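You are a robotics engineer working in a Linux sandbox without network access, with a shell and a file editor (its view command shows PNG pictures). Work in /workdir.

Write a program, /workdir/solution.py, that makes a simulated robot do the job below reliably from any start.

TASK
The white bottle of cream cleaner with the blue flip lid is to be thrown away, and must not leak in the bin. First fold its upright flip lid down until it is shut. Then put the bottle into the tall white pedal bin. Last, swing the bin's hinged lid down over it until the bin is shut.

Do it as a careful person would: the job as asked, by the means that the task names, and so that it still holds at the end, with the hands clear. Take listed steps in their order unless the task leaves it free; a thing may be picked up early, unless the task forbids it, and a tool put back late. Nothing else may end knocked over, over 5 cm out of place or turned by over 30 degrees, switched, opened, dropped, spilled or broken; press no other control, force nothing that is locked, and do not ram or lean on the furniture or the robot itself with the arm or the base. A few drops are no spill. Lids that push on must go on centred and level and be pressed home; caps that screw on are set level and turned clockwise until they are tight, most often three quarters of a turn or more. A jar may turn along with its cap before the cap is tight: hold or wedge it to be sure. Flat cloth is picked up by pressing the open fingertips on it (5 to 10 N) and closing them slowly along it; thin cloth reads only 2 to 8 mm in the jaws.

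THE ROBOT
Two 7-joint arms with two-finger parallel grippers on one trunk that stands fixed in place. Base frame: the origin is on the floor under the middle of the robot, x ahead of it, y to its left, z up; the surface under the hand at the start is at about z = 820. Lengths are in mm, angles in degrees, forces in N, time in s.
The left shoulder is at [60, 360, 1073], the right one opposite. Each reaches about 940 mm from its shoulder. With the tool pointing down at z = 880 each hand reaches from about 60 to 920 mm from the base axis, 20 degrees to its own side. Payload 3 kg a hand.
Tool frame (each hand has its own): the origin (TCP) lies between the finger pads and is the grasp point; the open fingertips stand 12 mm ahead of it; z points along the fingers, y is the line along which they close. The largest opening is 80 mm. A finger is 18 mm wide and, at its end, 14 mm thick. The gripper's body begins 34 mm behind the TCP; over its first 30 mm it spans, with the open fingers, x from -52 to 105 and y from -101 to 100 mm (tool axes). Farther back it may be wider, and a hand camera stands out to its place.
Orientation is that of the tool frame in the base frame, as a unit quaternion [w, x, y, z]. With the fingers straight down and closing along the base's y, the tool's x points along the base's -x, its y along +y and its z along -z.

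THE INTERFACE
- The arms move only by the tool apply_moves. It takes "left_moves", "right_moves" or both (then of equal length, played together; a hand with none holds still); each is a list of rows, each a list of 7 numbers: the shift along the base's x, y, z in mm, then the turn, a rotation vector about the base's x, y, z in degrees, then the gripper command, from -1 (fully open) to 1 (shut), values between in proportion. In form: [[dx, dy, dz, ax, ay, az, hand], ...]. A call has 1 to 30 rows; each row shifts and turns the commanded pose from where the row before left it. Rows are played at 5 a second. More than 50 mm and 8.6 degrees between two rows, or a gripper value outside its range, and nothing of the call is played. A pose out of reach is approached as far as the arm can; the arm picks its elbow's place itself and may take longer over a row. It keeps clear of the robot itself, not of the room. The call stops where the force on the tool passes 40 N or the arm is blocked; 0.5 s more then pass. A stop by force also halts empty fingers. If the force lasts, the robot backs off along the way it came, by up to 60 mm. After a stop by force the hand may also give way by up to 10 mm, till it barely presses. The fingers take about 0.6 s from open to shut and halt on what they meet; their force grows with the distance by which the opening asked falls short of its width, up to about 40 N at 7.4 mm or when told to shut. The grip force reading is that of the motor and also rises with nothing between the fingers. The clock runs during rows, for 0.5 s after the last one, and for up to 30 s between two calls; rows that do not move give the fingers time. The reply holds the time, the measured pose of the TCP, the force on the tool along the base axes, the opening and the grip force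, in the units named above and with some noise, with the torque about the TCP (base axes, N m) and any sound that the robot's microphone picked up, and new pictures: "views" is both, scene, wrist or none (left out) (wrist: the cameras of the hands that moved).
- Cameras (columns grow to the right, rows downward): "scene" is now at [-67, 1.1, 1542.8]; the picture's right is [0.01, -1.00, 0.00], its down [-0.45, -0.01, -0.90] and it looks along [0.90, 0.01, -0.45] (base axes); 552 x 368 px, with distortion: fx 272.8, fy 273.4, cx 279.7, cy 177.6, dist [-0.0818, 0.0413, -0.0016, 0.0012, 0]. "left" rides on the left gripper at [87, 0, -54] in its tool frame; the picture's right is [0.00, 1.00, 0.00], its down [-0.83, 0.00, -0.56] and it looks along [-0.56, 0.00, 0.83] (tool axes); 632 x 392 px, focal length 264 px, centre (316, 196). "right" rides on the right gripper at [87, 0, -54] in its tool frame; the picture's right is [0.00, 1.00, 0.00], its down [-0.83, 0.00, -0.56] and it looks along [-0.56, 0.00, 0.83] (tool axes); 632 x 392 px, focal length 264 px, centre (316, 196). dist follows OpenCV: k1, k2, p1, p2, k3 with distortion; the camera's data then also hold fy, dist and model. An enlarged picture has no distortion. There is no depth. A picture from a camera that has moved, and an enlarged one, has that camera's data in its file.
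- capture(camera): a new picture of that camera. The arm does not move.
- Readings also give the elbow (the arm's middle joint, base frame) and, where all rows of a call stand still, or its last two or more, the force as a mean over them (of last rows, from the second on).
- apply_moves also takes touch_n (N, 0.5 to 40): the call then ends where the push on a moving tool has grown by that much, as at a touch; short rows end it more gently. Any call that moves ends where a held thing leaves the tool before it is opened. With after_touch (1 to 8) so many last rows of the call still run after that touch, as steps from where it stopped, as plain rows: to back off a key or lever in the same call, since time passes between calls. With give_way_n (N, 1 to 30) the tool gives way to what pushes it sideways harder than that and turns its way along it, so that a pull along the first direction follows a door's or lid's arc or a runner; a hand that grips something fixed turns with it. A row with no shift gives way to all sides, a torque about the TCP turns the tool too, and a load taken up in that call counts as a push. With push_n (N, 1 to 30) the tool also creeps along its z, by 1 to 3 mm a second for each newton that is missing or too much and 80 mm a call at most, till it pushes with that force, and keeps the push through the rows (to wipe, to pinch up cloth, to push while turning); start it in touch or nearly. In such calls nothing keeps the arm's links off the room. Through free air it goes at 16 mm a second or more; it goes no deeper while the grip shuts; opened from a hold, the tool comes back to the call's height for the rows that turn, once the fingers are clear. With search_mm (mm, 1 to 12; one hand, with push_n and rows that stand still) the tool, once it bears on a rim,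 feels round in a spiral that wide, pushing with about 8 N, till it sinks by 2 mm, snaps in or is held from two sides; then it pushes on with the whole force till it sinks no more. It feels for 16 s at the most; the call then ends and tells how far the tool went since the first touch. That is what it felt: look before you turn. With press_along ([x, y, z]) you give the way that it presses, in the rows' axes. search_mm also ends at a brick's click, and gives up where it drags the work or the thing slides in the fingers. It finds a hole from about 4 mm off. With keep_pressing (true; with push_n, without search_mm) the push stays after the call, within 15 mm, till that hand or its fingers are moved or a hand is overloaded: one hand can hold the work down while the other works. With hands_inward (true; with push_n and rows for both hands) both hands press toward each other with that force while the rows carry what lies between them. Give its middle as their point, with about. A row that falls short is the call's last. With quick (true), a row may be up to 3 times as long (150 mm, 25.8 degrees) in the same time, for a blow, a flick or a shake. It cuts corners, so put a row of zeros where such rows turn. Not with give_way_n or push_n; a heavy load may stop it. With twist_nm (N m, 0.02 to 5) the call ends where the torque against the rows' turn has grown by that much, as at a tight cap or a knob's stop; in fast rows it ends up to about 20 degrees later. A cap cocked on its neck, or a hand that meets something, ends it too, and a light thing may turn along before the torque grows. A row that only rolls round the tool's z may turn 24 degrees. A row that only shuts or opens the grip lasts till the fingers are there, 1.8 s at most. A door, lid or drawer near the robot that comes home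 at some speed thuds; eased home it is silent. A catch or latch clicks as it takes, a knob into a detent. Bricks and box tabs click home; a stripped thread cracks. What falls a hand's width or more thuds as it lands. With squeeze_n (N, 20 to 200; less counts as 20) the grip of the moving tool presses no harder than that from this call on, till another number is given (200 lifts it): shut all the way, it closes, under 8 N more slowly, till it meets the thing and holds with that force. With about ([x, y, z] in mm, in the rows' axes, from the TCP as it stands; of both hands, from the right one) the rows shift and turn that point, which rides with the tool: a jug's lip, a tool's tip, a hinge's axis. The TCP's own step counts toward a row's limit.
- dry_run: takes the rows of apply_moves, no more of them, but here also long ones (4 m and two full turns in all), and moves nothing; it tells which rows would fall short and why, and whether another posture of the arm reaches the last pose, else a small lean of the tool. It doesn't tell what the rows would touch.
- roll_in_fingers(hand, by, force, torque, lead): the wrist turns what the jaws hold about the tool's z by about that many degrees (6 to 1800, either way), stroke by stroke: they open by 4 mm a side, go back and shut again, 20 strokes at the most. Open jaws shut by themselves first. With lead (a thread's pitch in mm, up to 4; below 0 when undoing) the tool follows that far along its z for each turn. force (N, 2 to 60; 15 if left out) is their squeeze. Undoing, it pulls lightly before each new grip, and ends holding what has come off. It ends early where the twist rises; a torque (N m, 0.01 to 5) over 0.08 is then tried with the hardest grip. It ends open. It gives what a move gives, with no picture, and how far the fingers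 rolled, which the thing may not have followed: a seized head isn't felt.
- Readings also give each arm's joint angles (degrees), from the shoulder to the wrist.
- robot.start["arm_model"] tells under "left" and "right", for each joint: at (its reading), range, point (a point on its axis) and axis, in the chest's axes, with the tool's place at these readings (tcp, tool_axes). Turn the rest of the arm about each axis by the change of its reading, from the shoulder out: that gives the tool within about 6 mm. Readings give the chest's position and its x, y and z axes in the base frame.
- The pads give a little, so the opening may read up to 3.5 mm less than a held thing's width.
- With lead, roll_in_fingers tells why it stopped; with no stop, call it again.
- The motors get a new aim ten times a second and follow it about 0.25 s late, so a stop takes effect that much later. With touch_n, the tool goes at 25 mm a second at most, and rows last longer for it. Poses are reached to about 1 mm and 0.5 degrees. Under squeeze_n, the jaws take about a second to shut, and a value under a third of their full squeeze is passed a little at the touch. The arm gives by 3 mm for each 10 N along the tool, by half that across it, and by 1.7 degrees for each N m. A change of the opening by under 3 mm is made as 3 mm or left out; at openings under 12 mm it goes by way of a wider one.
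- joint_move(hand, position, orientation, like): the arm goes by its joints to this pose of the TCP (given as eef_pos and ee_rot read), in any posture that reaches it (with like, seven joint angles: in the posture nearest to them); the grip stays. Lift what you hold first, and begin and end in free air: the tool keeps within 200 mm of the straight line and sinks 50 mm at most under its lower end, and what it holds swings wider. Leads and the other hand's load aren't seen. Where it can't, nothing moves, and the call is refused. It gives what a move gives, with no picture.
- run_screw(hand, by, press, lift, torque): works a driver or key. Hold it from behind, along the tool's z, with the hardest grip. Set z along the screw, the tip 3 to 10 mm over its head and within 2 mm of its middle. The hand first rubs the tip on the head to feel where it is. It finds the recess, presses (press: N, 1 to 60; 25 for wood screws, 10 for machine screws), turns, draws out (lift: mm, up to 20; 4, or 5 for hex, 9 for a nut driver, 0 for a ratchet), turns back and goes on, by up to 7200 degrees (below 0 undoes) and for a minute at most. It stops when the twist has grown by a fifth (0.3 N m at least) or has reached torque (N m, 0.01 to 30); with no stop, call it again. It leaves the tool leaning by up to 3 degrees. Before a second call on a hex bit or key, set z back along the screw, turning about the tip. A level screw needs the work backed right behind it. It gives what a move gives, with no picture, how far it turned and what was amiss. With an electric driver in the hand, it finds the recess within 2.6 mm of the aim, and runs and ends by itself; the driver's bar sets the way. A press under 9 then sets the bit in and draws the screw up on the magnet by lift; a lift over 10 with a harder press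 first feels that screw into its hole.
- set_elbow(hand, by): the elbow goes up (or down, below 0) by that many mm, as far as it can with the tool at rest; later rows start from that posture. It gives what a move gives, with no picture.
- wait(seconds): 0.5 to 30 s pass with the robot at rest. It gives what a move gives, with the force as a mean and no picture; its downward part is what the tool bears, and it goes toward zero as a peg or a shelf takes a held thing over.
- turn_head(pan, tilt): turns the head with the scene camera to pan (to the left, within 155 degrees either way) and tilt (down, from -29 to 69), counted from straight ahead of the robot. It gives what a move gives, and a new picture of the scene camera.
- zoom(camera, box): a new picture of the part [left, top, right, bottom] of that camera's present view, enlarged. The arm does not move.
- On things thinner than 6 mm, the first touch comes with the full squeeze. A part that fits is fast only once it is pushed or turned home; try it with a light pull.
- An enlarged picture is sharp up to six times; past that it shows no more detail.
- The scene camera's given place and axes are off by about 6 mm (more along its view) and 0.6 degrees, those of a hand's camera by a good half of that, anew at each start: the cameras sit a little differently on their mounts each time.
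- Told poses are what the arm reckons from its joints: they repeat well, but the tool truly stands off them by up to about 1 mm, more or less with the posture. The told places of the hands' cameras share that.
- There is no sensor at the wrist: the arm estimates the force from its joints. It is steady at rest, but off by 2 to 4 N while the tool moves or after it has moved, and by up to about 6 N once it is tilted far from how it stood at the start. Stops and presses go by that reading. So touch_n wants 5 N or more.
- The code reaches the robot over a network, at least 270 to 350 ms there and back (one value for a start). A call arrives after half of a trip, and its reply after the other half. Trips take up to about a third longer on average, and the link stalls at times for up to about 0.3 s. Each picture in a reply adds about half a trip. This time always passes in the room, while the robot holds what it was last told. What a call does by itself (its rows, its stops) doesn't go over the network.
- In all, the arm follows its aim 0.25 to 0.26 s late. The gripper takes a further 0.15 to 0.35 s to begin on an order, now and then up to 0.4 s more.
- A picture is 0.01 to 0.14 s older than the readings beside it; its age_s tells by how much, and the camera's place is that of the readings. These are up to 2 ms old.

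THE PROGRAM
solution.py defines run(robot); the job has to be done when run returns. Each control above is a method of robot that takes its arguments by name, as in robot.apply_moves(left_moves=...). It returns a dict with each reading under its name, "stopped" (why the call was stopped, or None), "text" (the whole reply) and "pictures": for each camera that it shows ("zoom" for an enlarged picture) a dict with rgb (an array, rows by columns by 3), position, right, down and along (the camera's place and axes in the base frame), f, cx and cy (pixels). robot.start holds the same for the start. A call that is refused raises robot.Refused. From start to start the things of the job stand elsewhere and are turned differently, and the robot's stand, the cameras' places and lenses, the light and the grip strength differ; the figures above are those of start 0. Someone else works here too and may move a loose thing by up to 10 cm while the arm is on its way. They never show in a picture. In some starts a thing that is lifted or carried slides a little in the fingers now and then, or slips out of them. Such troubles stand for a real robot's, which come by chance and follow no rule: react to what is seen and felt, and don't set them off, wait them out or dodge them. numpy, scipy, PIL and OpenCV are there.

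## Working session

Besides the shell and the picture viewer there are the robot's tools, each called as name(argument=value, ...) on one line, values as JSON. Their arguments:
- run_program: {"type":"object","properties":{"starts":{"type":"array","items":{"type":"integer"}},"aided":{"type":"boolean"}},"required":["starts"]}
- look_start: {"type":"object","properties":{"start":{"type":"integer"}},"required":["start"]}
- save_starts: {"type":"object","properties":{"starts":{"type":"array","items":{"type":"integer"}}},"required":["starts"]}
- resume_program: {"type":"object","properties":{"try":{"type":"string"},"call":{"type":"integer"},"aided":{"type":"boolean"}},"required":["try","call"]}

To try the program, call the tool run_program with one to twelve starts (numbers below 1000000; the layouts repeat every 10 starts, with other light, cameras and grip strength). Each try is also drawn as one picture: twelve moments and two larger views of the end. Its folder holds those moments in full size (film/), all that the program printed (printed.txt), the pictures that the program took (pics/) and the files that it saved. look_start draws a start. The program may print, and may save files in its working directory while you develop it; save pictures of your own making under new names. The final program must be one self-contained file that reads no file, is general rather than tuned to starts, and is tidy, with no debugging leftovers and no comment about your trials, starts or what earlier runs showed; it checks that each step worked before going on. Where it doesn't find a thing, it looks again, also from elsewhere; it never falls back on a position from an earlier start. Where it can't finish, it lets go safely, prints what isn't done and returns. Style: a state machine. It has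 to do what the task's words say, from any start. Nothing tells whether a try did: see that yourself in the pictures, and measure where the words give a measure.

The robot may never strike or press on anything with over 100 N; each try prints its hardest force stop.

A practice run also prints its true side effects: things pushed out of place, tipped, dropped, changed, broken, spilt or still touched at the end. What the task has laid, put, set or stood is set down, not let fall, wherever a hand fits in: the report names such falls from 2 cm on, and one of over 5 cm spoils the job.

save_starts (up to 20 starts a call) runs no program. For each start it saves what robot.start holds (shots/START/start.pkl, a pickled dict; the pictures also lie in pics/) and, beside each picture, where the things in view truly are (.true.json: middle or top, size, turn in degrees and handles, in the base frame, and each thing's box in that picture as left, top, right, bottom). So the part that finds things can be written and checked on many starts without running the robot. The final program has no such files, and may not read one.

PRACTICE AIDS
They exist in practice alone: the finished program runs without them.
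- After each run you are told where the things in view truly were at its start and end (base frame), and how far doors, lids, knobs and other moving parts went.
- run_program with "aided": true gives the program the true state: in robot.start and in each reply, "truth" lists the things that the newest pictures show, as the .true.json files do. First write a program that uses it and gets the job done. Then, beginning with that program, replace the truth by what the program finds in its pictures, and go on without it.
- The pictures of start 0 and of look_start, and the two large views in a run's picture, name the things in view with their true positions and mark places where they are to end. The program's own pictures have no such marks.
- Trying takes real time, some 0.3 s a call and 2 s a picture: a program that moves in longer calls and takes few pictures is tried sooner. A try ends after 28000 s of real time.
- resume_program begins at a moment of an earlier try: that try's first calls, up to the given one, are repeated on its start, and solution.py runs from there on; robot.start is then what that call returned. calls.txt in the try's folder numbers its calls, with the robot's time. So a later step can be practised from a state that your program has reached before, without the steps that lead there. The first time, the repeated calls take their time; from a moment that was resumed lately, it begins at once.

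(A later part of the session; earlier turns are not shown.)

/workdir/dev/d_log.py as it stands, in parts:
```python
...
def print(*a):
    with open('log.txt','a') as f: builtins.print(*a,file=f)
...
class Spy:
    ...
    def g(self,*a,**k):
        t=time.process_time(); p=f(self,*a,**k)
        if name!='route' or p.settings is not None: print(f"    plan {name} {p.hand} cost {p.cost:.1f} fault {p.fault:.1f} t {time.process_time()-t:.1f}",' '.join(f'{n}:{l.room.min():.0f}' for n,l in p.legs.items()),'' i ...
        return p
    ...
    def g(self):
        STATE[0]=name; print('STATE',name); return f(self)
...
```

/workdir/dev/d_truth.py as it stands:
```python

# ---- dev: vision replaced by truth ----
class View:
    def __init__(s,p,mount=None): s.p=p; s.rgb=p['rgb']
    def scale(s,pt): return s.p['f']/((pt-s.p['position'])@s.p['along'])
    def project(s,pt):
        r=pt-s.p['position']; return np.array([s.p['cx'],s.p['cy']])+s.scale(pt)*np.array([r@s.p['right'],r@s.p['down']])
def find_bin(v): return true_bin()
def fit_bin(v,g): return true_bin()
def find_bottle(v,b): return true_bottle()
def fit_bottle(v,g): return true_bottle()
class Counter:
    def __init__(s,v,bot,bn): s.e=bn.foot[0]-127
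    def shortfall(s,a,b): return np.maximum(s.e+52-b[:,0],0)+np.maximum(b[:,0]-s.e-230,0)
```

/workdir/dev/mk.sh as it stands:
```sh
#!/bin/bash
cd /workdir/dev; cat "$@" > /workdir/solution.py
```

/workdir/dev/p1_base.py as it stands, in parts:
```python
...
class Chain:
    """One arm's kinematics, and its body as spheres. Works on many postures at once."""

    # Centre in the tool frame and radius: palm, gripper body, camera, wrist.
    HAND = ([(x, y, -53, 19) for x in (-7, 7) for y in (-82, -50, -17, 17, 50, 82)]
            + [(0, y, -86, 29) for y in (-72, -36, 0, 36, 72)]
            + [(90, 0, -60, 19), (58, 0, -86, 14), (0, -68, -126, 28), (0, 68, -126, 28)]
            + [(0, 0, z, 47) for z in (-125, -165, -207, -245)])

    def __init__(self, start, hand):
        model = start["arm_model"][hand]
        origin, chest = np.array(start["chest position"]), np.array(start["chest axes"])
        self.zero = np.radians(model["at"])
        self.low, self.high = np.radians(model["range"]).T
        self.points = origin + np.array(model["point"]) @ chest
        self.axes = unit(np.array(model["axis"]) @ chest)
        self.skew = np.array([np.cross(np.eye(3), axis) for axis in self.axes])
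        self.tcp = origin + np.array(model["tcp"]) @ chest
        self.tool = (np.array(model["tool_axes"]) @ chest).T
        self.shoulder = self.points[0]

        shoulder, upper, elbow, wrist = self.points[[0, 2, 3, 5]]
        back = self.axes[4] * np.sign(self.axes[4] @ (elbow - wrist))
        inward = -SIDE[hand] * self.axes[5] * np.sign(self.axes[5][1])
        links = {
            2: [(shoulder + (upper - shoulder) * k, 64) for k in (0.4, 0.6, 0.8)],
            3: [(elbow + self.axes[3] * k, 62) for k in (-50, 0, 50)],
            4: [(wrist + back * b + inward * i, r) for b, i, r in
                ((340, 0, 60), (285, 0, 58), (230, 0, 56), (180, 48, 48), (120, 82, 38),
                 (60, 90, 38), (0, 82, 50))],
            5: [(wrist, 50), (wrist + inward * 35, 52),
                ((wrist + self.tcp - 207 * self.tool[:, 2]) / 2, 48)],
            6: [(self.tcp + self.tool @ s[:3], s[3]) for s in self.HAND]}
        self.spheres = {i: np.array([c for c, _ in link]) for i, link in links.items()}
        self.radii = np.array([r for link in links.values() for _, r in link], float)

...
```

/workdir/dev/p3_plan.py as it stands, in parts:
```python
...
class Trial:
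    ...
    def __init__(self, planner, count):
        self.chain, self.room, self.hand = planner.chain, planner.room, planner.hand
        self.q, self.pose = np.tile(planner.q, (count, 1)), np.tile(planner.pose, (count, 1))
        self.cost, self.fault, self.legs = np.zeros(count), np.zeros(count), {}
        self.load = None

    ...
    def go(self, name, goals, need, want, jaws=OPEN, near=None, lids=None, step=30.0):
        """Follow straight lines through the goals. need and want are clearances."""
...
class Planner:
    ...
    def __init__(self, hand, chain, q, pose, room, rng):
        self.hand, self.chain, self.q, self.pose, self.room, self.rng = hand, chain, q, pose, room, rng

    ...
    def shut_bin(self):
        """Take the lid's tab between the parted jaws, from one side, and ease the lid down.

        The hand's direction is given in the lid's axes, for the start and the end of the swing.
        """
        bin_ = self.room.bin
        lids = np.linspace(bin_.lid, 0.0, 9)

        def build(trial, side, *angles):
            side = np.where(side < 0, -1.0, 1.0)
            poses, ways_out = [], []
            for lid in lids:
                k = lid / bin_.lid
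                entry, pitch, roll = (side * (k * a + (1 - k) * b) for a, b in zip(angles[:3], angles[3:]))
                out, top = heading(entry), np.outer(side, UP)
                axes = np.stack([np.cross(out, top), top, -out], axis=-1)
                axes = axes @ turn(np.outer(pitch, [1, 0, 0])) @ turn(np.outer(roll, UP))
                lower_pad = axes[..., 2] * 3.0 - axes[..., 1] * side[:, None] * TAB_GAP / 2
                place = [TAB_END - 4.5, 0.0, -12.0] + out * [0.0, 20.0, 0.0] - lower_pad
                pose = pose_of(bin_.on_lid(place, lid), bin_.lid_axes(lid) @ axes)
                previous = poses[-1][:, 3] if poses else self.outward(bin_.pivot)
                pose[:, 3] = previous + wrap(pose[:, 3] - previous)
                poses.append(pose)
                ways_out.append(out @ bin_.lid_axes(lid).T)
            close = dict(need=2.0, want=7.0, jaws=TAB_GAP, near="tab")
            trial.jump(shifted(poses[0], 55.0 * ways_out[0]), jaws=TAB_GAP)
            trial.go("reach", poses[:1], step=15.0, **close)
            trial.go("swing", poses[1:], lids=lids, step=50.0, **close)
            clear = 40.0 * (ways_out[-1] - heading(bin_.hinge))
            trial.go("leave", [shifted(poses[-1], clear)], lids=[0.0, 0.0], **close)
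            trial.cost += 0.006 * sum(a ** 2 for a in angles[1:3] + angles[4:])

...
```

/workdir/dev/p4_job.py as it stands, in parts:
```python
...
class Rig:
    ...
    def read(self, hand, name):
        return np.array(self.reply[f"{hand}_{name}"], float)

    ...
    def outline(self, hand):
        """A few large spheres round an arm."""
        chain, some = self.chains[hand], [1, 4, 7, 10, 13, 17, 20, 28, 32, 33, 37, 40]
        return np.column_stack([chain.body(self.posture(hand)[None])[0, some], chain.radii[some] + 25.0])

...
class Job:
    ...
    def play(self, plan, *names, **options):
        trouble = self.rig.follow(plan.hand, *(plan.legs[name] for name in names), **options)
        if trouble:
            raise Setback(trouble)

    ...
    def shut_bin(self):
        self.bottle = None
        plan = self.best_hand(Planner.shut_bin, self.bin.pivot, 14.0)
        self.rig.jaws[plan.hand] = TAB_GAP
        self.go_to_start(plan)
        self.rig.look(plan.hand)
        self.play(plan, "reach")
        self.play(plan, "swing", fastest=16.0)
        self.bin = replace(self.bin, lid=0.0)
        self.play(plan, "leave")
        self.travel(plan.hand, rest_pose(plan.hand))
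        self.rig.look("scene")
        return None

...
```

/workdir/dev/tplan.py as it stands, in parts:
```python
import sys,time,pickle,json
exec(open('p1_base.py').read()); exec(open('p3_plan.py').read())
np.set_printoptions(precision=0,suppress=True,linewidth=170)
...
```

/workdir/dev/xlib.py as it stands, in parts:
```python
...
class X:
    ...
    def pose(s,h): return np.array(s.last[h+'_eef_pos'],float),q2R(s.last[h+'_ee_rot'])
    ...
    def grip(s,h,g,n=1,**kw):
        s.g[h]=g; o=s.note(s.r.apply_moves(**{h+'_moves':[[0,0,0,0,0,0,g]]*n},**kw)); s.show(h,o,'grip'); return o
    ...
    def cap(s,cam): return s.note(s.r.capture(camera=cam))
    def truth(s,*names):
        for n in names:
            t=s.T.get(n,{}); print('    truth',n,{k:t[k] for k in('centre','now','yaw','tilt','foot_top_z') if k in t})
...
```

View /workdir/runs/013_start3/film.png

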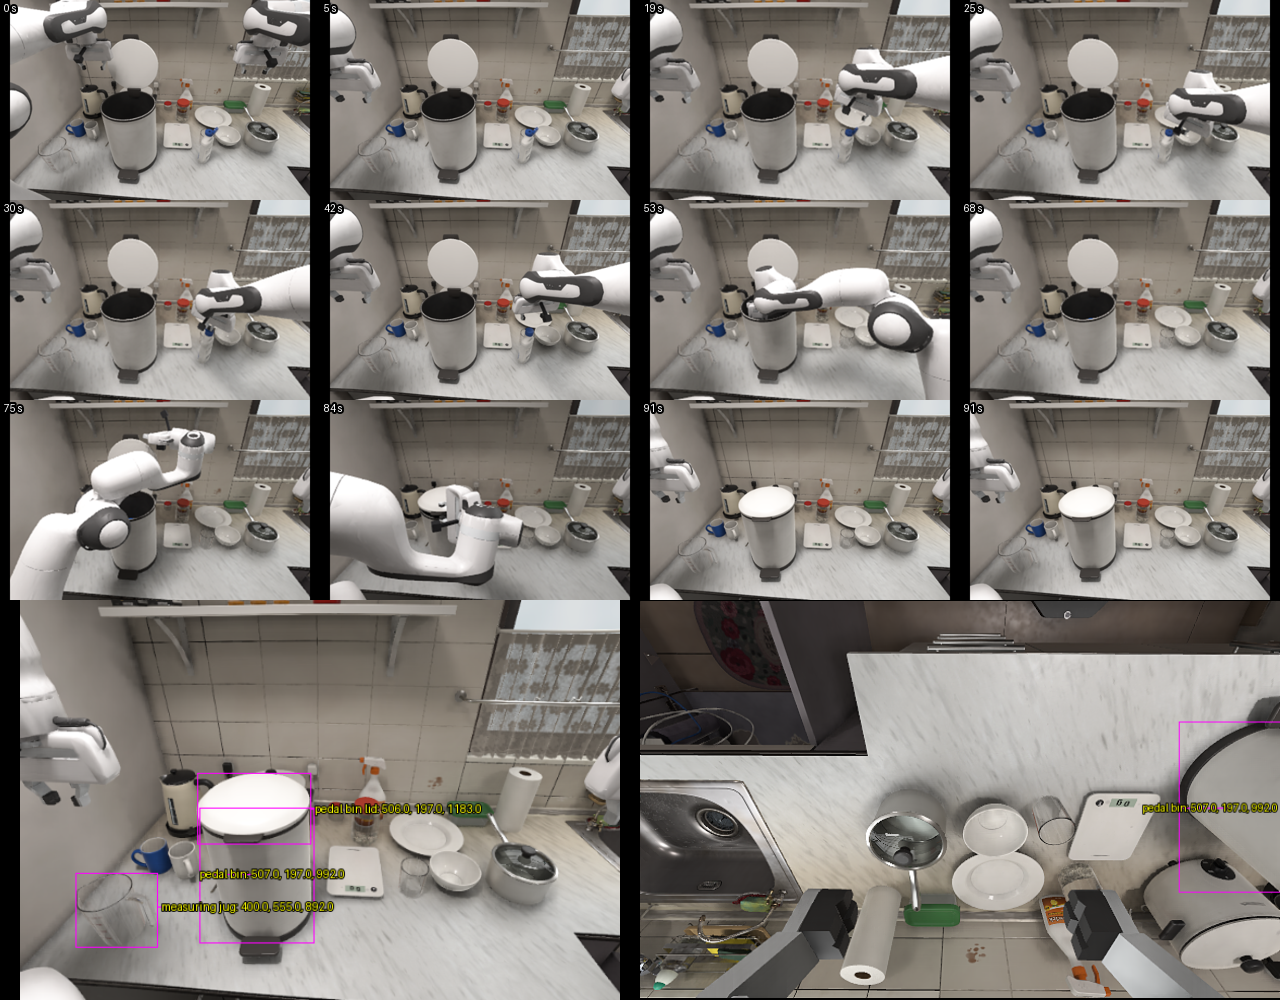

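```bash
cd /workdir; grep -A40 'STATE shut_bin' runs/013_start0/log.txt | cut -c1-220;  grep -A22 'STATE move_b' runs/013_start0/log.txt | cut -c1-220; ls runs/013_start3/pics | tail -5; python3 - <<'E'
from PIL import Image
import glob
f=sorted(glob.glob('runs/013_start3/film/*.png')); print(f)
a=Image.open(f[8]).crop((180,0,480,200)).resize((900,600),Image.LANCZOS)
b=Image.open(sorted(glob.glob('runs/013_start3/pics/*left.png'))[-1]).resize((948,588))
M=Image.new('RGB',(1848,600)); M.paste(a,(0,0)); M.paste(b,(900,0)); M.save('m.png')
E
```

```text
STATE shut_bin
    plan shut_bin left cost 5.0 fault 0.0 t 1.0 start:39 reach:15 swing:7 leave:32 [1, -25, -1, -2, -35, 5, -6] q [3, 6, 0, 55, -1, 94, 11]
    plan route left cost 1.8 fault 0.0 t 0.9 route:47  q [4, 6, 0, 55, -1, 94, 11]
  #42 [106.4] left 12r p [ 636.9  326.7 1487.6] F [0.1, -1.4, -2.2] w 38.5 0.1 q [4, 6, 0, 55, -1, 94, 11] 
  #43 capture {'camera': 'left'}
  #44 [108.4] left 2r p [ 659.5  325.7 1437.1] F [1.2, -0.3, -0.3] w 38.5 0.1 q [4, 2, 0, 69, -1, 83, 12] 
  #45 [115.2] left 30r p [ 682.8   33.5 1176.4] F [-0.4, -1.8, -4.8] w 38.5 0.1 q [45, 37, 1, 73, -81, 104, 28]  heard: thud
        TRUTH bottle [691.0, 171.0, 947.0] tilt 0 flip -0.0 bin [684.0, 177.0] 5.0 lid -0.0
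  #46 [117.2] left 2r p [ 666.2  -41.2 1175.7] F [-0.3, -2.7, -3.9] w 38.5 0.1 q [51, 50, 1, 52, -81, 110, 20] 
    plan route left cost 2.4 fault 0.0 t 0.8 route:47  q [26, -57, -19, 126, -17, 108, 10]
  #47 [121.7] left 13r p [ 298.9  429.6 1300.1] F [1.8, -1.9, -0.9] w 38.5 0.1 q [26, -57, -19, 126, -17, 108, 10] 
  #48 capture {'camera': 'scene'}
STATE move_bottle
    plan move_over right cost 2.8 fault 0.0 t 0.4 start:153 reach:48 lift:62 lower:48 leave:74 [37, 0, -57] q [1, 1, 6, 110, 0, 69, -30]
  #20 [51.1] right 8r p [ 621.1 -292.1 1118.7] F [0.2, -1.4, 0.7] w 80.1 0.2 q [1, 1, 6, 110, 0, 69, -30] 
  #21 capture {'camera': 'right'}
    plan move_over right cost 1.7 fault 0.0 t 0.8 start:153 reach:48 lift:62 lower:48 leave:74 [37, 0, -57] q [1, 1, 6, 110, 0, 69, -30]
  #22 [54.2] right 5r p [ 621.4 -291.6 1013.5] F [-1.3, 0.3, 2.4] w 80.1 0.1 q [2, 6, 6, 119, -1, 54, -30] 
  #23 [56.2] right 1r p [ 621.3 -291.6 1013.6] F [-1.3, 0.4, 2.1] w 39.4 39.8 q [2, 6, 6, 119, -1, 54, -30] 
  #24 [58.8] right 9r p [ 616.4 -123.1 1024.1] F [-0.1, -0.6, -6.4] w 39.4 39.9 q [14, 12, 9, 110, -2, 58, 44] 
        TRUTH bottle [616.0, -123.0, 933.0] tilt 0 flip -0.0 bin [684.0, 177.0] 5.0 lid 94.0
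  #25 [61.1] right 6r p [ 616.7 -122.9 1013.5] F [0.0, -0.5, -6.1] w 39.4 39.8 q [15, 13, 9, 110, -2, 57, 45] stopped in row 6 (right hand): the force on the tool changed by as much as was a
        TRUTH bottle [616.0, -123.0, 923.0] tilt 0 flip -0.0 bin [684.0, 177.0] 5.0 lid 94.0
  #26 [62.5] right 1r p [ 616.8 -122.8 1013.7] F [0.5, -0.7, -0.2] w 79.4 0.0 q [15, 13, 9, 110, -2, 57, 45] 
  #27 [64.3] right 4r p [ 616.2 -123.4 1119.6] F [1.3, 0.4, 0.6] w 79.4 0.2 q [14, 8, 9, 101, -2, 70, 44] 
  #28 capture {'camera': 'right'}
  #29 [67.7] right 10r p [ 300.2 -430.  1298.9] F [-0.7, -1.6, 1.4] w 79.4 0.0 q [6, -53, -11, 127, -9, 104, -3] 
    plan carry left cost 8.1 fault 0.0 t 4.7 start:81 reach:48 lift:74 over:24 lower:12 leave:12 [0, 0, -3, 2, 132, -30, 7, 32, 203, 171, 40, -12, 2, 87, 32, -43, -2, 6, 0, 7, 0] q [30, 36, 18, 61, -12, 82, 43]
STATE put_in_bin
  #30 [76.0] left 14r p [ 611.1 -123.2 1119.9] F [0.4, -0.4, -0.2] w 80.1 0.1 q [31, 36, 17, 62, -12, 82, 43] 
  #31 capture {'camera': 'left'}
    plan carry left cost 5.2 fault 0.0 t 1.9 start:81 reach:48 lift:72 over:24 lower:12 leave:12 [0, 0, -3, 2, 121, -30, 7, 32, 203, 170, 40, -12, 2, 87, 32, -43, -2, 5, 0, 7, 0] q [31, 36, 17, 61, -12, 82, 43]
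  #32 capture {'camera': 'scene'}
  #33 [80.8] left 5r p [ 616.  -123.5 1015.2] F [1.0, -1.7, -0.8] w 80.1 0.0 q [30, 37, 16, 74, -12, 68, 44] 
  #34 [82.2] left 1r p [ 616.  -123.2 1014.9] F [1.2, 0.2, -0.9] w 39.4 39.8 q [30, 37, 16, 74, -12, 68, 44] 
040_right.png
045_left.json
045_left.png
053_scene.json
053_scene.png
['runs/013_start3/film/00_0s.png', 'runs/013_start3/film/01_5s.png', 'runs/013_start3/film/02_19s.png', 'runs/013_start3/film/03_25s.png', 'runs/013_start3/film/04_30s.png', 'runs/013_start3/film/05_42s.png', 'runs/013_start3/film/06_53s.png', 'runs/013_start3/film/07_68s.png', 'runs/013_start3/film/08_75s.png', 'runs/013_start3/film/09_84s.png', 'runs/013_start3/film/10_91s.png', 'runs/013_start3/film/11_91s.png']
```

View /workdir/m.png

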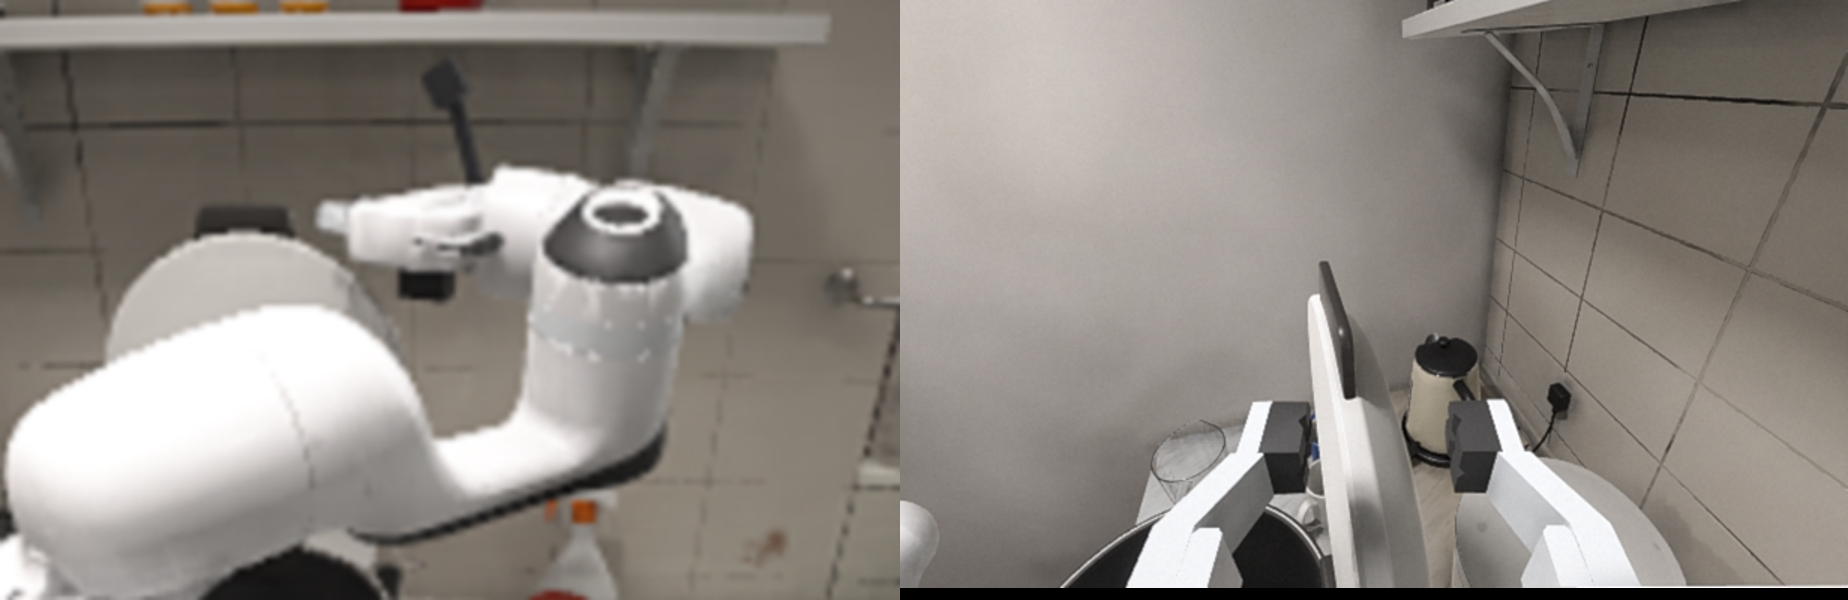

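```bash
cd /workdir/dev; python3 - <<'E'
s=open('p1_base.py').read()
a=s.index("    # Centre in the tool frame and radius"); b=s.index("    def __init__(self, start, hand):")
s=s[:a]+'''    # Centre in the tool frame and radius: palm, gripper body, what stands out from it, wrist.
    HAND = ([(x, y, -47, 14) for x in (-11, 11) for y in (-88, -62, -37, -12, 12, 37, 62, 88)]
            + [(0, y, -84, 29) for y in (-72, -36, 0, 36, 72)]
            + [(90, 0, -60, 19), (58, 0, -86, 14), (-37, 0, -69, 23), (0, -68, -126, 28), (0, 68, -126, 28)]
            + [(0, 0, z, 47) for z in (-125, -165, -207, -245)])

'''+s[b:]
open('p1_base.py','w').write(s)
s=open('p3_plan.py').read()
s=s.replace('''            trial.go("swing", poses[1:], lids=lids, step=50.0, **close)
''','''            trial.go("swing", poses[1:-1], lids=lids, step=50.0, **close)
            trial.go("settle", poses[-1:], lids=lids[-2:], **close)
''')
s=s.replace("lids = np.linspace(bin_.lid, 0.0, 9)","lids = np.append(np.linspace(bin_.lid, 8.0, 9), 0.0)")
open('p3_plan.py','w').write(s)
s=open('p4_job.py').read()
s=s.replace("[1, 4, 7, 10, 13, 17, 20, 28, 32, 33, 37, 40]","[1, 4, 7, 10, 13, 19, 32, 36, 37, 42, 45]")
s=s.replace('''        self.play(plan, "swing", fastest=16.0)
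''','''        self.play(plan, "swing", fastest=18.0)
        self.play(plan, "settle", fastest=3.0)
''')
open('p4_job.py','w').write(s)
E
./mk.sh p1_base.py d_truth.py p3_plan.py p4_job.py d_log.py
cat > ../res.py <<'E'
import sys,glob,re
for d in sorted(glob.glob(f'/workdir/runs/{sys.argv[1]}*')):
    print('==',d.split('/')[-1]); L=open(d+'/log.txt').read().split('\n'); out=[]
    for l in L:
        if l.startswith('STATE'): out.append('|'+l[6:])
        elif 'TRUTH' in l and '-t' in sys.argv: out.append('\n   '+l.strip()[6:]+'\n')
        elif 'Setback' in l or 'Error' in l or 'NOTE' in l or 'not done' in l.lower(): out.append('\n  !!'+l[:200]+'\n')
        elif 'heard' in l: out.append(l.split()[0]+':'+l.split('heard:')[1].strip()[:20])
        elif re.match(r'\s+plan (carry|shut|fold|move)',l) and '-p' in sys.argv: out.append('\n'+l[:l.index('[')]+'\n')
    print(' '.join(out).replace('\n \n','\n'))
E
```

```text
(no output)
```

run_program(starts=[1,2,4,5,6,7,8,9], aided=true)

```text
start 1: the program ran to its end; ended at 154 s after 53 calls; force stops 0; side effects: none; picture: runs/014_start1/film.png
truly, at the start (base frame, mm): cream cleaner flip lid middle [744.0, -149.0, 1046.0], turned to 100.0 degrees (shut 0.0, open 150.0); cream cleaner middle [718.0, -158.0, 923.0], turned -72.0 degrees; pedal bin middle [742.0, 44.0, 992.0], turned -176.0 degrees; pedal bin lid middle [752.0, -104.0, 1294.0], turned to 94.0 degrees (shut 0.0, open 94.0)
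truly, at the end (base frame, mm): cream cleaner flip lid middle [765.0, 63.0, 1054.0], turned to -0.0 degrees (shut 0.0, open 150.0); cream cleaner middle [765.0, 64.0, 947.0], turned -69.0 degrees; pedal bin middle [742.0, 44.0, 992.0], turned -176.0 degrees; pedal bin lid middle [742.0, 45.0, 1183.0], turned to -0.0 degrees (shut 0.0, open 94.0)
truly, parts that move: cream cleaner flip lid turns from 0 (shut) to 150 (open) degrees: 100 at the start, -0 to 100 on the way, -0 at the end; pedal bin lid turns from 0 (shut) to 94 (open) degrees: 94 at the start, -0 to 94 on the way, -0 at the end; kitchen scale tare button slides from 0 (shut) to 2 (open) mm: -0 at the start, -0 to -0 on the way, -0 at the end; pedal turns from 0 (shut) to 6 (open) degrees: -0 at the start, -0 to -0 on the way, -0 at the end; top drawer of the left unit slides from 0 (shut) to 635 (open) mm: 0 at the start, 0 to 0 on the way, 0 at the end; rice cooker heat dial turns from 210 (shut) to 0 (open) degrees: 210 at the start, 210 to 210 on the way, 210 at the end

start 2: the program ran to its end; ended at 92 s after 40 calls; force stops 0; side effects: none; picture: runs/014_start2/film.png
truly, at the start (base frame, mm): cream cleaner flip lid middle [420.0, -313.0, 1046.0], turned to 100.0 degrees (shut 0.0, open 150.0); cream cleaner middle [429.0, -287.0, 923.0], turned 161.0 degrees; pedal bin middle [500.0, 140.0, 992.0], turned -90.0 degrees; pedal bin lid middle [648.0, 140.0, 1294.0], turned to 94.0 degrees (shut 0.0, open 94.0); spice jar middle [875.0, 253.0, 1620.0], turned -82.0 degrees; kettle lid middle [881.0, 545.0, 1035.0], turned to -0.0 degrees (shut 0.0, open 82.0)
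truly, at the end (base frame, mm): cream cleaner flip lid middle [503.0, 144.0, 1054.0], turned to -0.0 degrees (shut 0.0, open 150.0); cream cleaner middle [503.0, 144.0, 947.0], turned -65.0 degrees; pedal bin middle [500.0, 140.0, 992.0], turned -90.0 degrees; pedal bin lid middle [499.0, 140.0, 1183.0], turned to -0.0 degrees (shut 0.0, open 94.0); pedal middle [350.0, 140.0, 859.0], turned to -0.0 degrees (shut 0.0, open 6.0); measuring jug middle [400.0, 505.0, 892.0], turned -90.0 degrees
truly, parts that move: cream cleaner flip lid turns from 0 (shut) to 150 (open) degrees: 100 at the start, -0 to 100 on the way, -0 at the end; pedal bin lid turns from 0 (shut) to 94 (open) degrees: 94 at the start, -0 to 94 on the way, -0 at the end; kettle lid turns from 0 (shut) to 82 (open) degrees: -0 at the start, -0 to -0 on the way, -0 at the end; kitchen scale tare button slides from 0 (shut) to 2 (open) mm: -0 at the start, -0 to -0 on the way, -0 at the end; pedal turns from 0 (shut) to 6 (open) degrees: -0 at the start, -0 to -0 on the way, -0 at the end; rice cooker heat dial turns from 210 (shut) to 0 (open) degrees: 210 at the start, 210 to 210 on the way, 210 at the end

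start 4: the program ran to its end; ended at 84 s after 37 calls; force stops 0; side effects: none; picture: runs/014_start4/film.png
truly, at the start (base frame, mm): cream cleaner flip lid middle [716.0, -317.0, 1046.0], turned to 100.0 degrees (shut 0.0, open 150.0); cream cleaner middle [727.0, -292.0, 923.0], turned 156.0 degrees; pedal bin middle [670.0, 237.0, 992.0], turned -96.0 degrees; pedal bin lid middle [817.0, 221.0, 1294.0], turned to 94.0 degrees (shut 0.0, open 94.0)
truly, at the end (base frame, mm): cream cleaner flip lid middle [632.0, -138.0, 1030.0], turned to -0.0 degrees (shut 0.0, open 150.0); cream cleaner middle [632.0, -138.0, 923.0], turned 129.0 degrees; pedal bin middle [670.0, 237.0, 992.0], turned -96.0 degrees; pedal bin lid middle [817.0, 221.0, 1294.0], turned to 94.0 degrees (shut 0.0, open 94.0); tumbler middle [850.0, -170.0, 866.0], turned -90.0 degrees; kitchen scale tare button middle [824.0, -55.0, 839.0], slid to -0.0 (shut 0.0, open 2.0); cereal bowl middle [880.0, -300.0, 854.0], turned -90.0 degrees; kitchen scale middle [910.0, 0.0, 829.0], turned -90.0 degrees
truly, parts that move: cream cleaner flip lid turns from 0 (shut) to 150 (open) degrees: 100 at the start, -0 to 100 on the way, -0 at the end; pedal bin lid turns from 0 (shut) to 94 (open) degrees: 94 at the start, 94 to 94 on the way, 94 at the end; kitchen scale tare button slides from 0 (shut) to 2 (open) mm: -0 at the start, -0 to -0 on the way, -0 at the end; top drawer of the left unit slides from 0 (shut) to 635 (open) mm: 0 at the start, 0 to 0 on the way, 0 at the end; pedal turns from 0 (shut) to 6 (open) degrees: -0 at the start, -0 to -0 on the way, -0 at the end

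start 5: the program ran to its end; ended at 111 s after 42 calls; force stops 0; side effects: none; picture: runs/014_start5/film.png
truly, at the start (base frame, mm): cream cleaner flip lid middle [495.0, -189.0, 1046.0], turned to 100.0 degrees (shut 0.0, open 150.0); cream cleaner middle [519.0, -177.0, 923.0], turned 116.0 degrees; pedal bin middle [700.0, 190.0, 992.0], turned -90.0 degrees; pedal bin lid middle [848.0, 190.0, 1294.0], turned to 94.0 degrees (shut 0.0, open 94.0)
truly, at the end (base frame, mm): cream cleaner flip lid middle [702.0, 190.0, 1054.0], turned to -0.0 degrees (shut 0.0, open 150.0); cream cleaner middle [702.0, 190.0, 947.0], turned 131.0 degrees; pedal bin middle [700.0, 190.0, 992.0], turned -90.0 degrees; pedal bin lid middle [699.0, 190.0, 1183.0], turned to -0.0 degrees (shut 0.0, open 94.0)
truly, parts that move: cream cleaner flip lid turns from 0 (shut) to 150 (open) degrees: 100 at the start, -0 to 100 on the way, -0 at the end; pedal bin lid turns from 0 (shut) to 94 (open) degrees: 94 at the start, -0 to 94 on the way, -0 at the end; kitchen scale tare button slides from 0 (shut) to 2 (open) mm: -0 at the start, -0 to -0 on the way, -0 at the end; pedal turns from 0 (shut) to 6 (open) degrees: -0 at the start, -0 to -0 on the way, -0 at the end; rice cooker heat dial turns from 210 (shut) to 0 (open) degrees: 210 at the start, 210 to 210 on the way, 210 at the end

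start 6: the program ran to its end; ended at 58 s after 26 calls; force stops 0; side effects: none; picture: runs/014_start6/film.png
truly, at the start (base frame, mm): cream cleaner flip lid middle [717.0, -219.0, 1046.0], turned to 100.0 degrees (shut 0.0, open 150.0); cream cleaner middle [696.0, -202.0, 923.0], turned -129.0 degrees; pedal bin middle [680.0, 86.0, 992.0], turned -11.0 degrees; pedal bin lid middle [707.0, 231.0, 1294.0], turned to 94.0 degrees (shut 0.0, open 94.0)
truly, at the end (base frame, mm): cream cleaner flip lid middle [695.0, -209.0, 1030.0], turned to -0.0 degrees (shut 0.0, open 150.0); cream cleaner middle [696.0, -209.0, 923.0], turned -130.0 degrees; pedal bin middle [680.0, 86.0, 992.0], turned -11.0 degrees; pedal bin lid middle [707.0, 231.0, 1294.0], turned to 94.0 degrees (shut 0.0, open 94.0); pedal middle [653.0, -61.0, 859.0], turned to -0.0 degrees (shut 0.0, open 6.0); tumbler middle [900.0, -220.0, 866.0], turned -90.0 degrees; kitchen scale tare button middle [874.0, -105.0, 839.0], slid to -0.0 (shut 0.0, open 2.0); cereal bowl middle [930.0, -350.0, 854.0], turned -90.0 degrees
truly, parts that move: cream cleaner flip lid turns from 0 (shut) to 150 (open) degrees: 100 at the start, -0 to 100 on the way, -0 at the end; pedal bin lid turns from 0 (shut) to 94 (open) degrees: 94 at the start, 94 to 94 on the way, 94 at the end; pedal turns from 0 (shut) to 6 (open) degrees: -0 at the start, -0 to -0 on the way, -0 at the end; kitchen scale tare button slides from 0 (shut) to 2 (open) mm: -0 at the start, -0 to -0 on the way, -0 at the end; top drawer of the left unit slides from 0 (shut) to 635 (open) mm: 0 at the start, 0 to 0 on the way, 0 at the end

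start 7: the program ran to its end; ended at 91 s after 38 calls; force stops 0; side effects: pedal bin lid is still touched; picture: runs/014_start7/film.png
truly, at the start (base frame, mm): cream cleaner flip lid middle [459.0, -282.0, 1046.0], turned to 100.0 degrees (shut 0.0, open 150.0); cream cleaner middle [476.0, -260.0, 923.0], turned 142.0 degrees; pedal bin middle [484.0, 119.0, 992.0], turned 176.0 degrees; pedal bin lid middle [475.0, -29.0, 1294.0], turned to 94.0 degrees (shut 0.0, open 94.0)
truly, at the end (base frame, mm): cream cleaner flip lid middle [490.0, 130.0, 1054.0], turned to -0.0 degrees (shut 0.0, open 150.0); cream cleaner middle [490.0, 130.0, 947.0], turned -79.0 degrees; pedal bin middle [484.0, 119.0, 992.0], turned 176.0 degrees; pedal bin lid middle [480.0, 61.0, 1277.0], turned to 51.9 degrees (shut 0.0, open 94.0)
truly, parts that move: cream cleaner flip lid turns from 0 (shut) to 150 (open) degrees: 100 at the start, -0 to 100 on the way, -0 at the end; pedal bin lid turns from 0 (shut) to 94 (open) degrees: 94 at the start, 51.9 to 94 on the way, 51.9 at the end; kitchen scale tare button slides from 0 (shut) to 2 (open) mm: -0 at the start, -0 to -0 on the way, -0 at the end; top drawer of the left unit slides from 0 (shut) to 635 (open) mm: 0 at the start, 0 to 0 on the way, 0 at the end; pedal turns from 0 (shut) to 6 (open) degrees: -0 at the start, -0 to -0 on the way, -0 at the end; rice cooker heat dial turns from 210 (shut) to 0 (open) degrees: 210 at the start, 210 to 210 on the way, 210 at the end

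start 8: the program ran to its end; ended at 95 s after 40 calls; force stops 0; side effects: none; picture: runs/014_start8/film.png
truly, at the start (base frame, mm): cream cleaner flip lid middle [396.0, -29.0, 1046.0], turned to 100.0 degrees (shut 0.0, open 150.0); cream cleaner middle [413.0, -51.0, 923.0], turned 38.0 degrees; pedal bin middle [550.0, 140.0, 992.0], turned -90.0 degrees; pedal bin lid middle [698.0, 140.0, 1294.0], turned to 94.0 degrees (shut 0.0, open 94.0)
truly, at the end (base frame, mm): cream cleaner flip lid middle [559.0, 146.0, 1054.0], turned to -0.0 degrees (shut 0.0, open 150.0); cream cleaner middle [560.0, 147.0, 947.0], turned -28.0 degrees; pedal bin middle [550.0, 140.0, 992.0], turned -90.0 degrees; pedal bin lid middle [549.0, 140.0, 1183.0], turned to -0.0 degrees (shut 0.0, open 94.0); measuring jug middle [450.0, 505.0, 892.0], turned -90.0 degrees
truly, parts that move: cream cleaner flip lid turns from 0 (shut) to 150 (open) degrees: 100 at the start, -0 to 100 on the way, -0 at the end; pedal bin lid turns from 0 (shut) to 94 (open) degrees: 94 at the start, -0 to 94 on the way, -0 at the end; pedal turns from 0 (shut) to 6 (open) degrees: -0 at the start, -0 to -0 on the way, -0 at the end; kitchen scale tare button slides from 0 (shut) to 2 (open) mm: -0 at the start, -0 to -0 on the way, -0 at the end; rice cooker heat dial turns from 210 (shut) to 0 (open) degrees: 210 at the start, 210 to 210 on the way, 210 at the end

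start 9: the program ran to its end; ended at 99 s after 42 calls; force stops 0; side effects: none; picture: runs/014_start9/film.png
truly, at the start (base frame, mm): cream cleaner flip lid middle [467.0, -176.0, 1046.0], turned to 100.0 degrees (shut 0.0, open 150.0); cream cleaner middle [492.0, -186.0, 923.0], turned 69.0 degrees; pedal bin middle [600.0, 140.0, 992.0], turned -90.0 degrees; pedal bin lid middle [748.0, 140.0, 1294.0], turned to 94.0 degrees (shut 0.0, open 94.0)
truly, at the end (base frame, mm): cream cleaner flip lid middle [607.0, 153.0, 1054.0], turned to -0.0 degrees (shut 0.0, open 150.0); cream cleaner middle [607.0, 152.0, 947.0], turned 161.0 degrees; pedal bin middle [600.0, 140.0, 992.0], turned -90.0 degrees; pedal bin lid middle [599.0, 140.0, 1183.0], turned to -0.0 degrees (shut 0.0, open 94.0)
truly, parts that move: cream cleaner flip lid turns from 0 (shut) to 150 (open) degrees: 100 at the start, -0 to 100 on the way, -0 at the end; pedal bin lid turns from 0 (shut) to 94 (open) degrees: 94 at the start, -0 to 94 on the way, -0 at the end; kitchen scale tare button slides from 0 (shut) to 2 (open) mm: -0 at the start, -0 to -0 on the way, -0 at the end; pedal turns from 0 (shut) to 6 (open) degrees: -0 at the start, -0 to -0 on the way, -0 at the end; rice cooker heat dial turns from 210 (shut) to 0 (open) degrees: 210 at the start, 210 to 210 on the way, 210 at the end
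```

```bash
cd /workdir; python3 res.py 014; for s in 4 6 7; do echo == $s; tail -12 runs/014_start$s/log.txt | cut -c1-280; done
```

```text
== 014_start1
|draw_back |find_bin |measure_bin |fold_flip_lid #18:click |choose_hand |move_bottle |put_in_bin |shut_bin #49:thud
== 014_start2
|draw_back |find_bin |measure_bin |fold_flip_lid #16:click |choose_hand |put_in_bin |shut_bin 
  !!Setback in shut_bin: out of reach
 |get_clear
== 014_start4
|draw_back |find_bin |measure_bin |fold_flip_lid #17:click |choose_hand |move_bottle |put_in_bin 
  !!Setback in put_in_bin: stopped in row 4 (left hand): the held thing left the tool; the commanded pose is now the measured one
 |get_clear
== 014_start5
|draw_back |find_bin |measure_bin |fold_flip_lid #16:click |choose_hand |put_in_bin |shut_bin
== 014_start6
|draw_back |find_bin |measure_bin |fold_flip_lid #16:click |choose_hand |put_in_bin 
  !!Setback in put_in_bin: stopped in row 4 (right hand): the held thing left the tool; the commanded pose is now the measured one
 |get_clear
== 014_start7
|draw_back |find_bin |measure_bin |fold_flip_lid #16:click |choose_hand |put_in_bin |shut_bin 
  !!Setback in shut_bin: out of reach
 |get_clear
== 014_start8
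|draw_back |find_bin |measure_bin |fold_flip_lid #16:click |choose_hand |put_in_bin |shut_bin
== 014_start9
|draw_back |find_bin |measure_bin |fold_flip_lid #16:click |choose_hand |put_in_bin |shut_bin
== 4
STATE put_in_bin
  #31 [75.5] left 15r p [ 621.7 -140.6 1119.5] F [0.2, 0.9, 1.7] w 80.0 0.0 q [17, 47, 49, 55, -39, 87, 58] 
  #32 capture {'camera': 'left'}
    plan carry left cost 7.2 fault 0.0 t 2.1 start:141 reach:48 lift:72 over:25 lower:11 leave:11 [0, 0, 3, 6, 120, -39, 27, 65, 234, 193, 35, -37, 1, 77, 36, -32, 6, 8, 0, 4, 0] q [17, 46, 49, 56, -39, 87, 59]
  #33 capture {'camera': 'scene'}
  #34 [81.0] left 5r p [ 631.7 -141.1 1015. ] F [-0.5, -0.7, 1.3] w 80.0 0.1 q [13, 50, 48, 67, -42, 74, 62] 
  #35 [82.4] left 1r p [ 632.2 -140.6 1014.6] F [-0.2, 0.2, 1.2] w 39.4 42.9 q [13, 50, 48, 67, -42, 74, 62] 
  #36 [83.9] left 30r p [ 624.5 -126.6 1152.7] F [-0.1, -0.1, 1.6] w 0.0 32.3 q [16, 46, 52, 53, -40, 90, 56] stopped in row 4 (left hand): the held thing left the tool; the commanded pose i
        TRUTH bottle [632.0, -138.0, 923.0] tilt 0 flip -0.0 bin [670.0, 237.0] -96.0 lid 94.0
Setback in put_in_bin: stopped in row 4 (left hand): the held thing left the tool; the commanded pose is now the measured one
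STATE get_clear
  #37 capture {'camera': 'scene'}
== 6
STATE put_in_bin
  #20 [48.5] right 2r p [ 680.8 -193.  1119.3] F [1.3, -0.2, 0.4] w 79.7 0.1 q [5, 12, 12, 98, -10, 64, 52] 
  #21 capture {'camera': 'right'}
    plan carry right cost 9.3 fault 0.0 t 2.0 start:55 reach:48 lift:59 over:23 lower:10 leave:10 [0, 0, -31, 10, 131, -67, -36, 89, 213, 158, 37, 46, 7, 113, 30, 53, 5, 5, 2, 6, 0] q [5, 12, 12, 98, -11, 64, 52]
  #22 capture {'camera': 'scene'}
  #23 [53.6] right 5r p [ 696.1 -201.7 1016.5] F [-0.4, -1.0, 1.0] w 79.7 0.1 q [5, 18, 11, 104, -13, 52, 54] 
  #24 [55.5] right 1r p [ 696.3 -202.1 1016.1] F [-0.5, -1.1, 0.5] w 39.2 21.0 q [5, 18, 11, 104, -13, 52, 54] 
  #25 [57.1] right 30r p [ 687.8 -197.6 1158.9] F [-0.2, -0.1, -0.3] w 0.0 16.1 q [6, 12, 12, 93, -10, 69, 48] stopped in row 4 (right hand): the held thing left the tool; the commanded pose 
        TRUTH bottle [696.0, -209.0, 923.0] tilt 0 flip -0.0 bin [680.0, 86.0] -11.0 lid 94.0
Setback in put_in_bin: stopped in row 4 (right hand): the held thing left the tool; the commanded pose is now the measured one
STATE get_clear
  #26 capture {'camera': 'scene'}
== 7
STATE shut_bin
    plan shut_bin right cost 8.1 fault 0.0 t 1.3 start:35 reach:15 swing:14 settle:7 leave:26 [1, 35, -2, 0, 71, 3, 4] q [20, -16, 24, 83, -18, 86, -133]
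    plan route right cost 9.3 fault 0.0 t 1.4 route:36  q [27, -15, 19, 83, -20, 86, -131]
  #33 [83.1] right 30r p [ 391.  -179.  1526.6] F [-0.2, 0.4, 0.9] w 38.4 0.1 q [22, -6, 2, 53, 9, 128, -119] 
  #34 [85.7] right 8r p [ 428.5  -32.3 1481.8] F [-1.9, -0.5, 1.2] w 38.4 0.0 q [26, -16, 20, 83, -20, 86, -131] 
  #35 capture {'camera': 'right'}
  #36 [87.5] right 2r p [ 460.7  -30.8 1437. ] F [-2.2, 0.1, 2.6] w 38.4 0.1 q [26, -16, 18, 92, -20, 78, -131] 
  #37 [90.5] right 24r p [ 466.1  142.7 1391.1] F [-2.9, 0.2, 2.6] w 38.4 0.6 q [48, 24, 32, 57, -73, 108, -134]  right hand out of reach, approached as far as the arm can: row 11 (row 11: the arm would meet the other arm; short by 11.0 mm and 2.0 degrees)
        TRUTH bottle [490.0, 130.0, 947.0] tilt 0 flip -0.0 bin [484.0, 119.0] 176.0 lid 51.9
Setback in shut_bin: out of reach
STATE get_clear
  #38 capture {'camera': 'scene'}
```

```bash
cd /workdir; tail -9 runs/014_start2/log.txt | cut -c1-330; tail -9 runs/014_start1/log.txt | cut -c1-230; cat runs/014_start4/calls.txt | sed -n '33,38p' | cut -c1-200; grep -h 'w 39' runs/01[34]*/log.txt | grep ' 1r' | cut -c1-120; cd dev; cat > e10.py <<'E'
def run(robot):
    x=X(robot); h='left' if robot.start['left_grip_width']<60 else 'right'
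    p,R=x.pose(h); x.g[h]=1
    for k,st in enumerate([10,48,10,48,48,48,48,48]):
        o=x.go(h,[(p+[0,0,96],R)],step=st,tag=f'up {st}')
        if o[h+'_grip_width']<30:
            x.grip(h,-1); x.cap(h); x.truth('cream cleaner','cream cleaner flip lid')
            b=x.T['cream cleaner']
            if b['tilt']>5: return
            p[:2]=b['centre'][:2]; x.go(h,[(p,R)],step=20); x.grip(h,1); continue
        x.go(h,[(p,R)],step=20,tag='down'); x.grip(h,-1); x.grip(h,1)
E
./mk.sh xlib.py e10.py
```

```text
  #36 [80.2] right 2r p [ 647.5  117.3 1442.7] F [3.3, -1.9, -0.3] w 38.2 0.0 q [15, 25, 32, 52, 7, 58, -41] 
  #37 [85.9] right 24r p [ 358.5  150.2 1214.3] F [0.7, -0.2, -0.7] w 38.4 0.7 q [39, 21, 50, 97, -84, 116, 24] 
        TRUTH bottle [503.0, 144.0, 947.0] tilt 0 flip -0.0 bin [500.0, 140.0] -90.0 lid 5.2
  #38 [90.0] right 16r p [ 356.3  152.7 1176.9] F [0.9, -2.2, 0.5] w 38.2 0.1 q [46, 29, 46, 92, -86, 126, 32] 
        TRUTH bottle [503.0, 144.0, 947.0] tilt 0 flip -0.0 bin [500.0, 140.0] -90.0 lid -0.0
  #39 [91.3] right 2r p [ 314.6  165.6 1177. ] F [0.5, -1.6, 0.4] w 38.2 0.1 q [50, 31, 46, 89, -85, 130, 33]  right hand out of reach, approached as far as the arm can: row 2 (row 2: the arm would meet the other arm; short by 33.0 mm and 0.0 degrees)
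Setback in shut_bin: out of reach
STATE get_clear
  #40 capture {'camera': 'scene'}
  #48 [139.2] left 25r p [ 740.4  185.  1214. ] F [-1.1, -2.5, 0.9] w 38.4 0.5 q [-12, 33, 13, 72, 69, 95, -182] 
        TRUTH bottle [765.0, 64.0, 947.0] tilt 0 flip -0.0 bin [742.0, 44.0] -176.0 lid 5.5
  #49 [142.9] left 14r p [ 742.9  186.9 1176.9] F [-1.0, -2.1, 2.0] w 38.2 0.0 q [-13, 44, 16, 63, 69, 104, -185]  heard: thud
        TRUTH bottle [765.0, 64.0, 947.0] tilt 0 flip -0.0 bin [742.0, 44.0] -176.0 lid -0.0
  #50 [144.4] left 2r p [ 752.9  265.7 1175.5] F [-0.2, -2.1, 0.3] w 38.2 0.2 q [-18, 50, 16, 52, 68, 112, -182] 
    plan route left cost 3.1 fault 0.0 t 1.3 route:54  q [-28, -51, 6, 127, 5, 104, -23]
  #51 [152.5] left 30r p [ 314.3  416.6 1308.4] F [-0.8, -1.5, 1.9] w 38.2 0.1 q [-26, -49, 7, 125, 5, 103, -27] 
  #52 [153.6] left 1r p [ 298.2  430.2 1299.8] F [1.2, -0.2, 2.7] w 38.2 0.0 q [-28, -51, 6, 127, 4, 104, -23] 
  #53 capture {'camera': 'scene'}
33 78.3 s capture
34 81.0 s apply_moves
35 82.4 s apply_moves
36 83.9 s apply_moves
37 84.2 s capture
  #23 [56.2] right 1r p [ 621.3 -291.6 1013.6] F [-1.3, 0.4, 2.1] w 39.4 39.8 q [2, 6, 6, 119, -1, 54, -30] 
  #34 [82.2] left 1r p [ 616.  -123.2 1014.9] F [1.2, 0.2, -0.9] w 39.4 39.8 q [30, 37, 16, 74, -12, 68, 44] 
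  #26 [46.1] right 1r p [ 491.9 -190.1 1014.6] F [1.4, -1.1, 1.5] w 39.6 30.6 q [2, -12, 19, 141, 5, 48, 5] 
  #25 [69.4] right 1r p [ 717.8 -157.6 1015.1] F [0.3, -0.6, -0.7] w 39.5 29.1 q [54, 24, -41, 108, 39, 36, -45] 
  #35 [91.4] right 1r p [ 713.7 -313.6 1015.3] F [-1.8, -0.5, -1.9] w 39.5 28.6 q [44, 23, -46, 107, 29, 50, -46] 
  #25 [48.8] right 1r p [ 429.  -287.2 1015.1] F [1.5, 0.3, 1.5] w 39.1 27.4 q [-14, -29, 26, 154, 15, 54, 81] 
  #24 [56.2] right 1r p [ 727.  -292.1 1014.9] F [-2.7, -0.8, 0.1] w 39.4 42.5 q [-1, 24, 8, 94, -4, 62, -22] 
  #35 [82.4] left 1r p [ 632.2 -140.6 1014.6] F [-0.2, 0.2, 1.2] w 39.4 42.9 q [13, 50, 48, 67, -42, 74, 62] 
  #26 [58.9] left 1r p [ 518.7 -176.7 1014. ] F [-0.9, 1.2, 2.5] w 39.1 28.2 q [20, 38, 40, 82, -25, 70, 62] 
  #24 [55.5] right 1r p [ 696.3 -202.1 1016.1] F [-0.5, -1.1, 0.5] w 39.2 21.0 q [5, 18, 11, 104, -13, 52, 54] 
  #24 [47.8] right 1r p [ 476.  -260.1 1015.1] F [-1.3, -0.8, 2.5] w 39.1 24.9 q [-16, -19, 29, 145, 9, 52, 90] 
  #25 [50.8] right 1r p [ 413.4  -50.2 1015.7] F [-0.8, -1.9, -0.4] w 39.4 28.8 q [22, -11, 18, 140, 9, 48, -58] 
  #24 [45.5] right 1r p [ 491.7 -186.1 1015.2] F [1.4, 1.2, 0.4] w 39.1 40.7 q [-4, -14, 28, 143, 0, 44, 52] 
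```

resume_program(try="014_start4", call=35, aided=true)

```text
start 4: the program ran to its end; ended at 141 s after 33 calls; force stops 1, the hardest at 40 N; side effects: cream cleaner is still touched; picture: runs/015_start4/film.png
truly, at the start (base frame, mm): cream cleaner flip lid middle [716.0, -317.0, 1046.0], turned to 100.0 degrees (shut 0.0, open 150.0); cream cleaner middle [727.0, -292.0, 923.0], turned 156.0 degrees; pedal bin middle [670.0, 237.0, 992.0], turned -96.0 degrees; pedal bin lid middle [817.0, 221.0, 1294.0], turned to 94.0 degrees (shut 0.0, open 94.0)
truly, at the end (base frame, mm): cream cleaner flip lid middle [625.0, -141.0, 1030.0], turned to -0.0 degrees (shut 0.0, open 150.0); cream cleaner middle [625.0, -141.0, 923.0], turned 128.0 degrees; pedal bin middle [670.0, 237.0, 992.0], turned -96.0 degrees; pedal bin lid middle [817.0, 221.0, 1294.0], turned to 94.0 degrees (shut 0.0, open 94.0); kitchen scale tare button middle [824.0, -55.0, 839.0], slid to -0.0 (shut 0.0, open 2.0); tumbler middle [850.0, -170.0, 866.0], turned -90.0 degrees; cereal bowl middle [880.0, -300.0, 854.0], turned -90.0 degrees; kitchen scale middle [910.0, 0.0, 829.0], turned -90.0 degrees; top drawer of the left unit middle [840.0, -350.0, 700.0], slid to 0.0 (shut 0.0, open 635.0); pedal middle [521.0, 253.0, 859.0], turned to -0.0 degrees (shut 0.0, open 6.0)
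truly, parts that move: cream cleaner flip lid turns from 0 (shut) to 150 (open) degrees: 100 at the start, -0 to 100 on the way, -0 at the end; pedal bin lid turns from 0 (shut) to 94 (open) degrees: 94 at the start, 94 to 94 on the way, 94 at the end; kitchen scale tare button slides from 0 (shut) to 2 (open) mm: -0 at the start, -0 to -0 on the way, -0 at the end; top drawer of the left unit slides from 0 (shut) to 635 (open) mm: 0 at the start, 0 to 0 on the way, 0 at the end; pedal turns from 0 (shut) to 6 (open) degrees: -0 at the start, -0 to -0 on the way, -0 at the end
```

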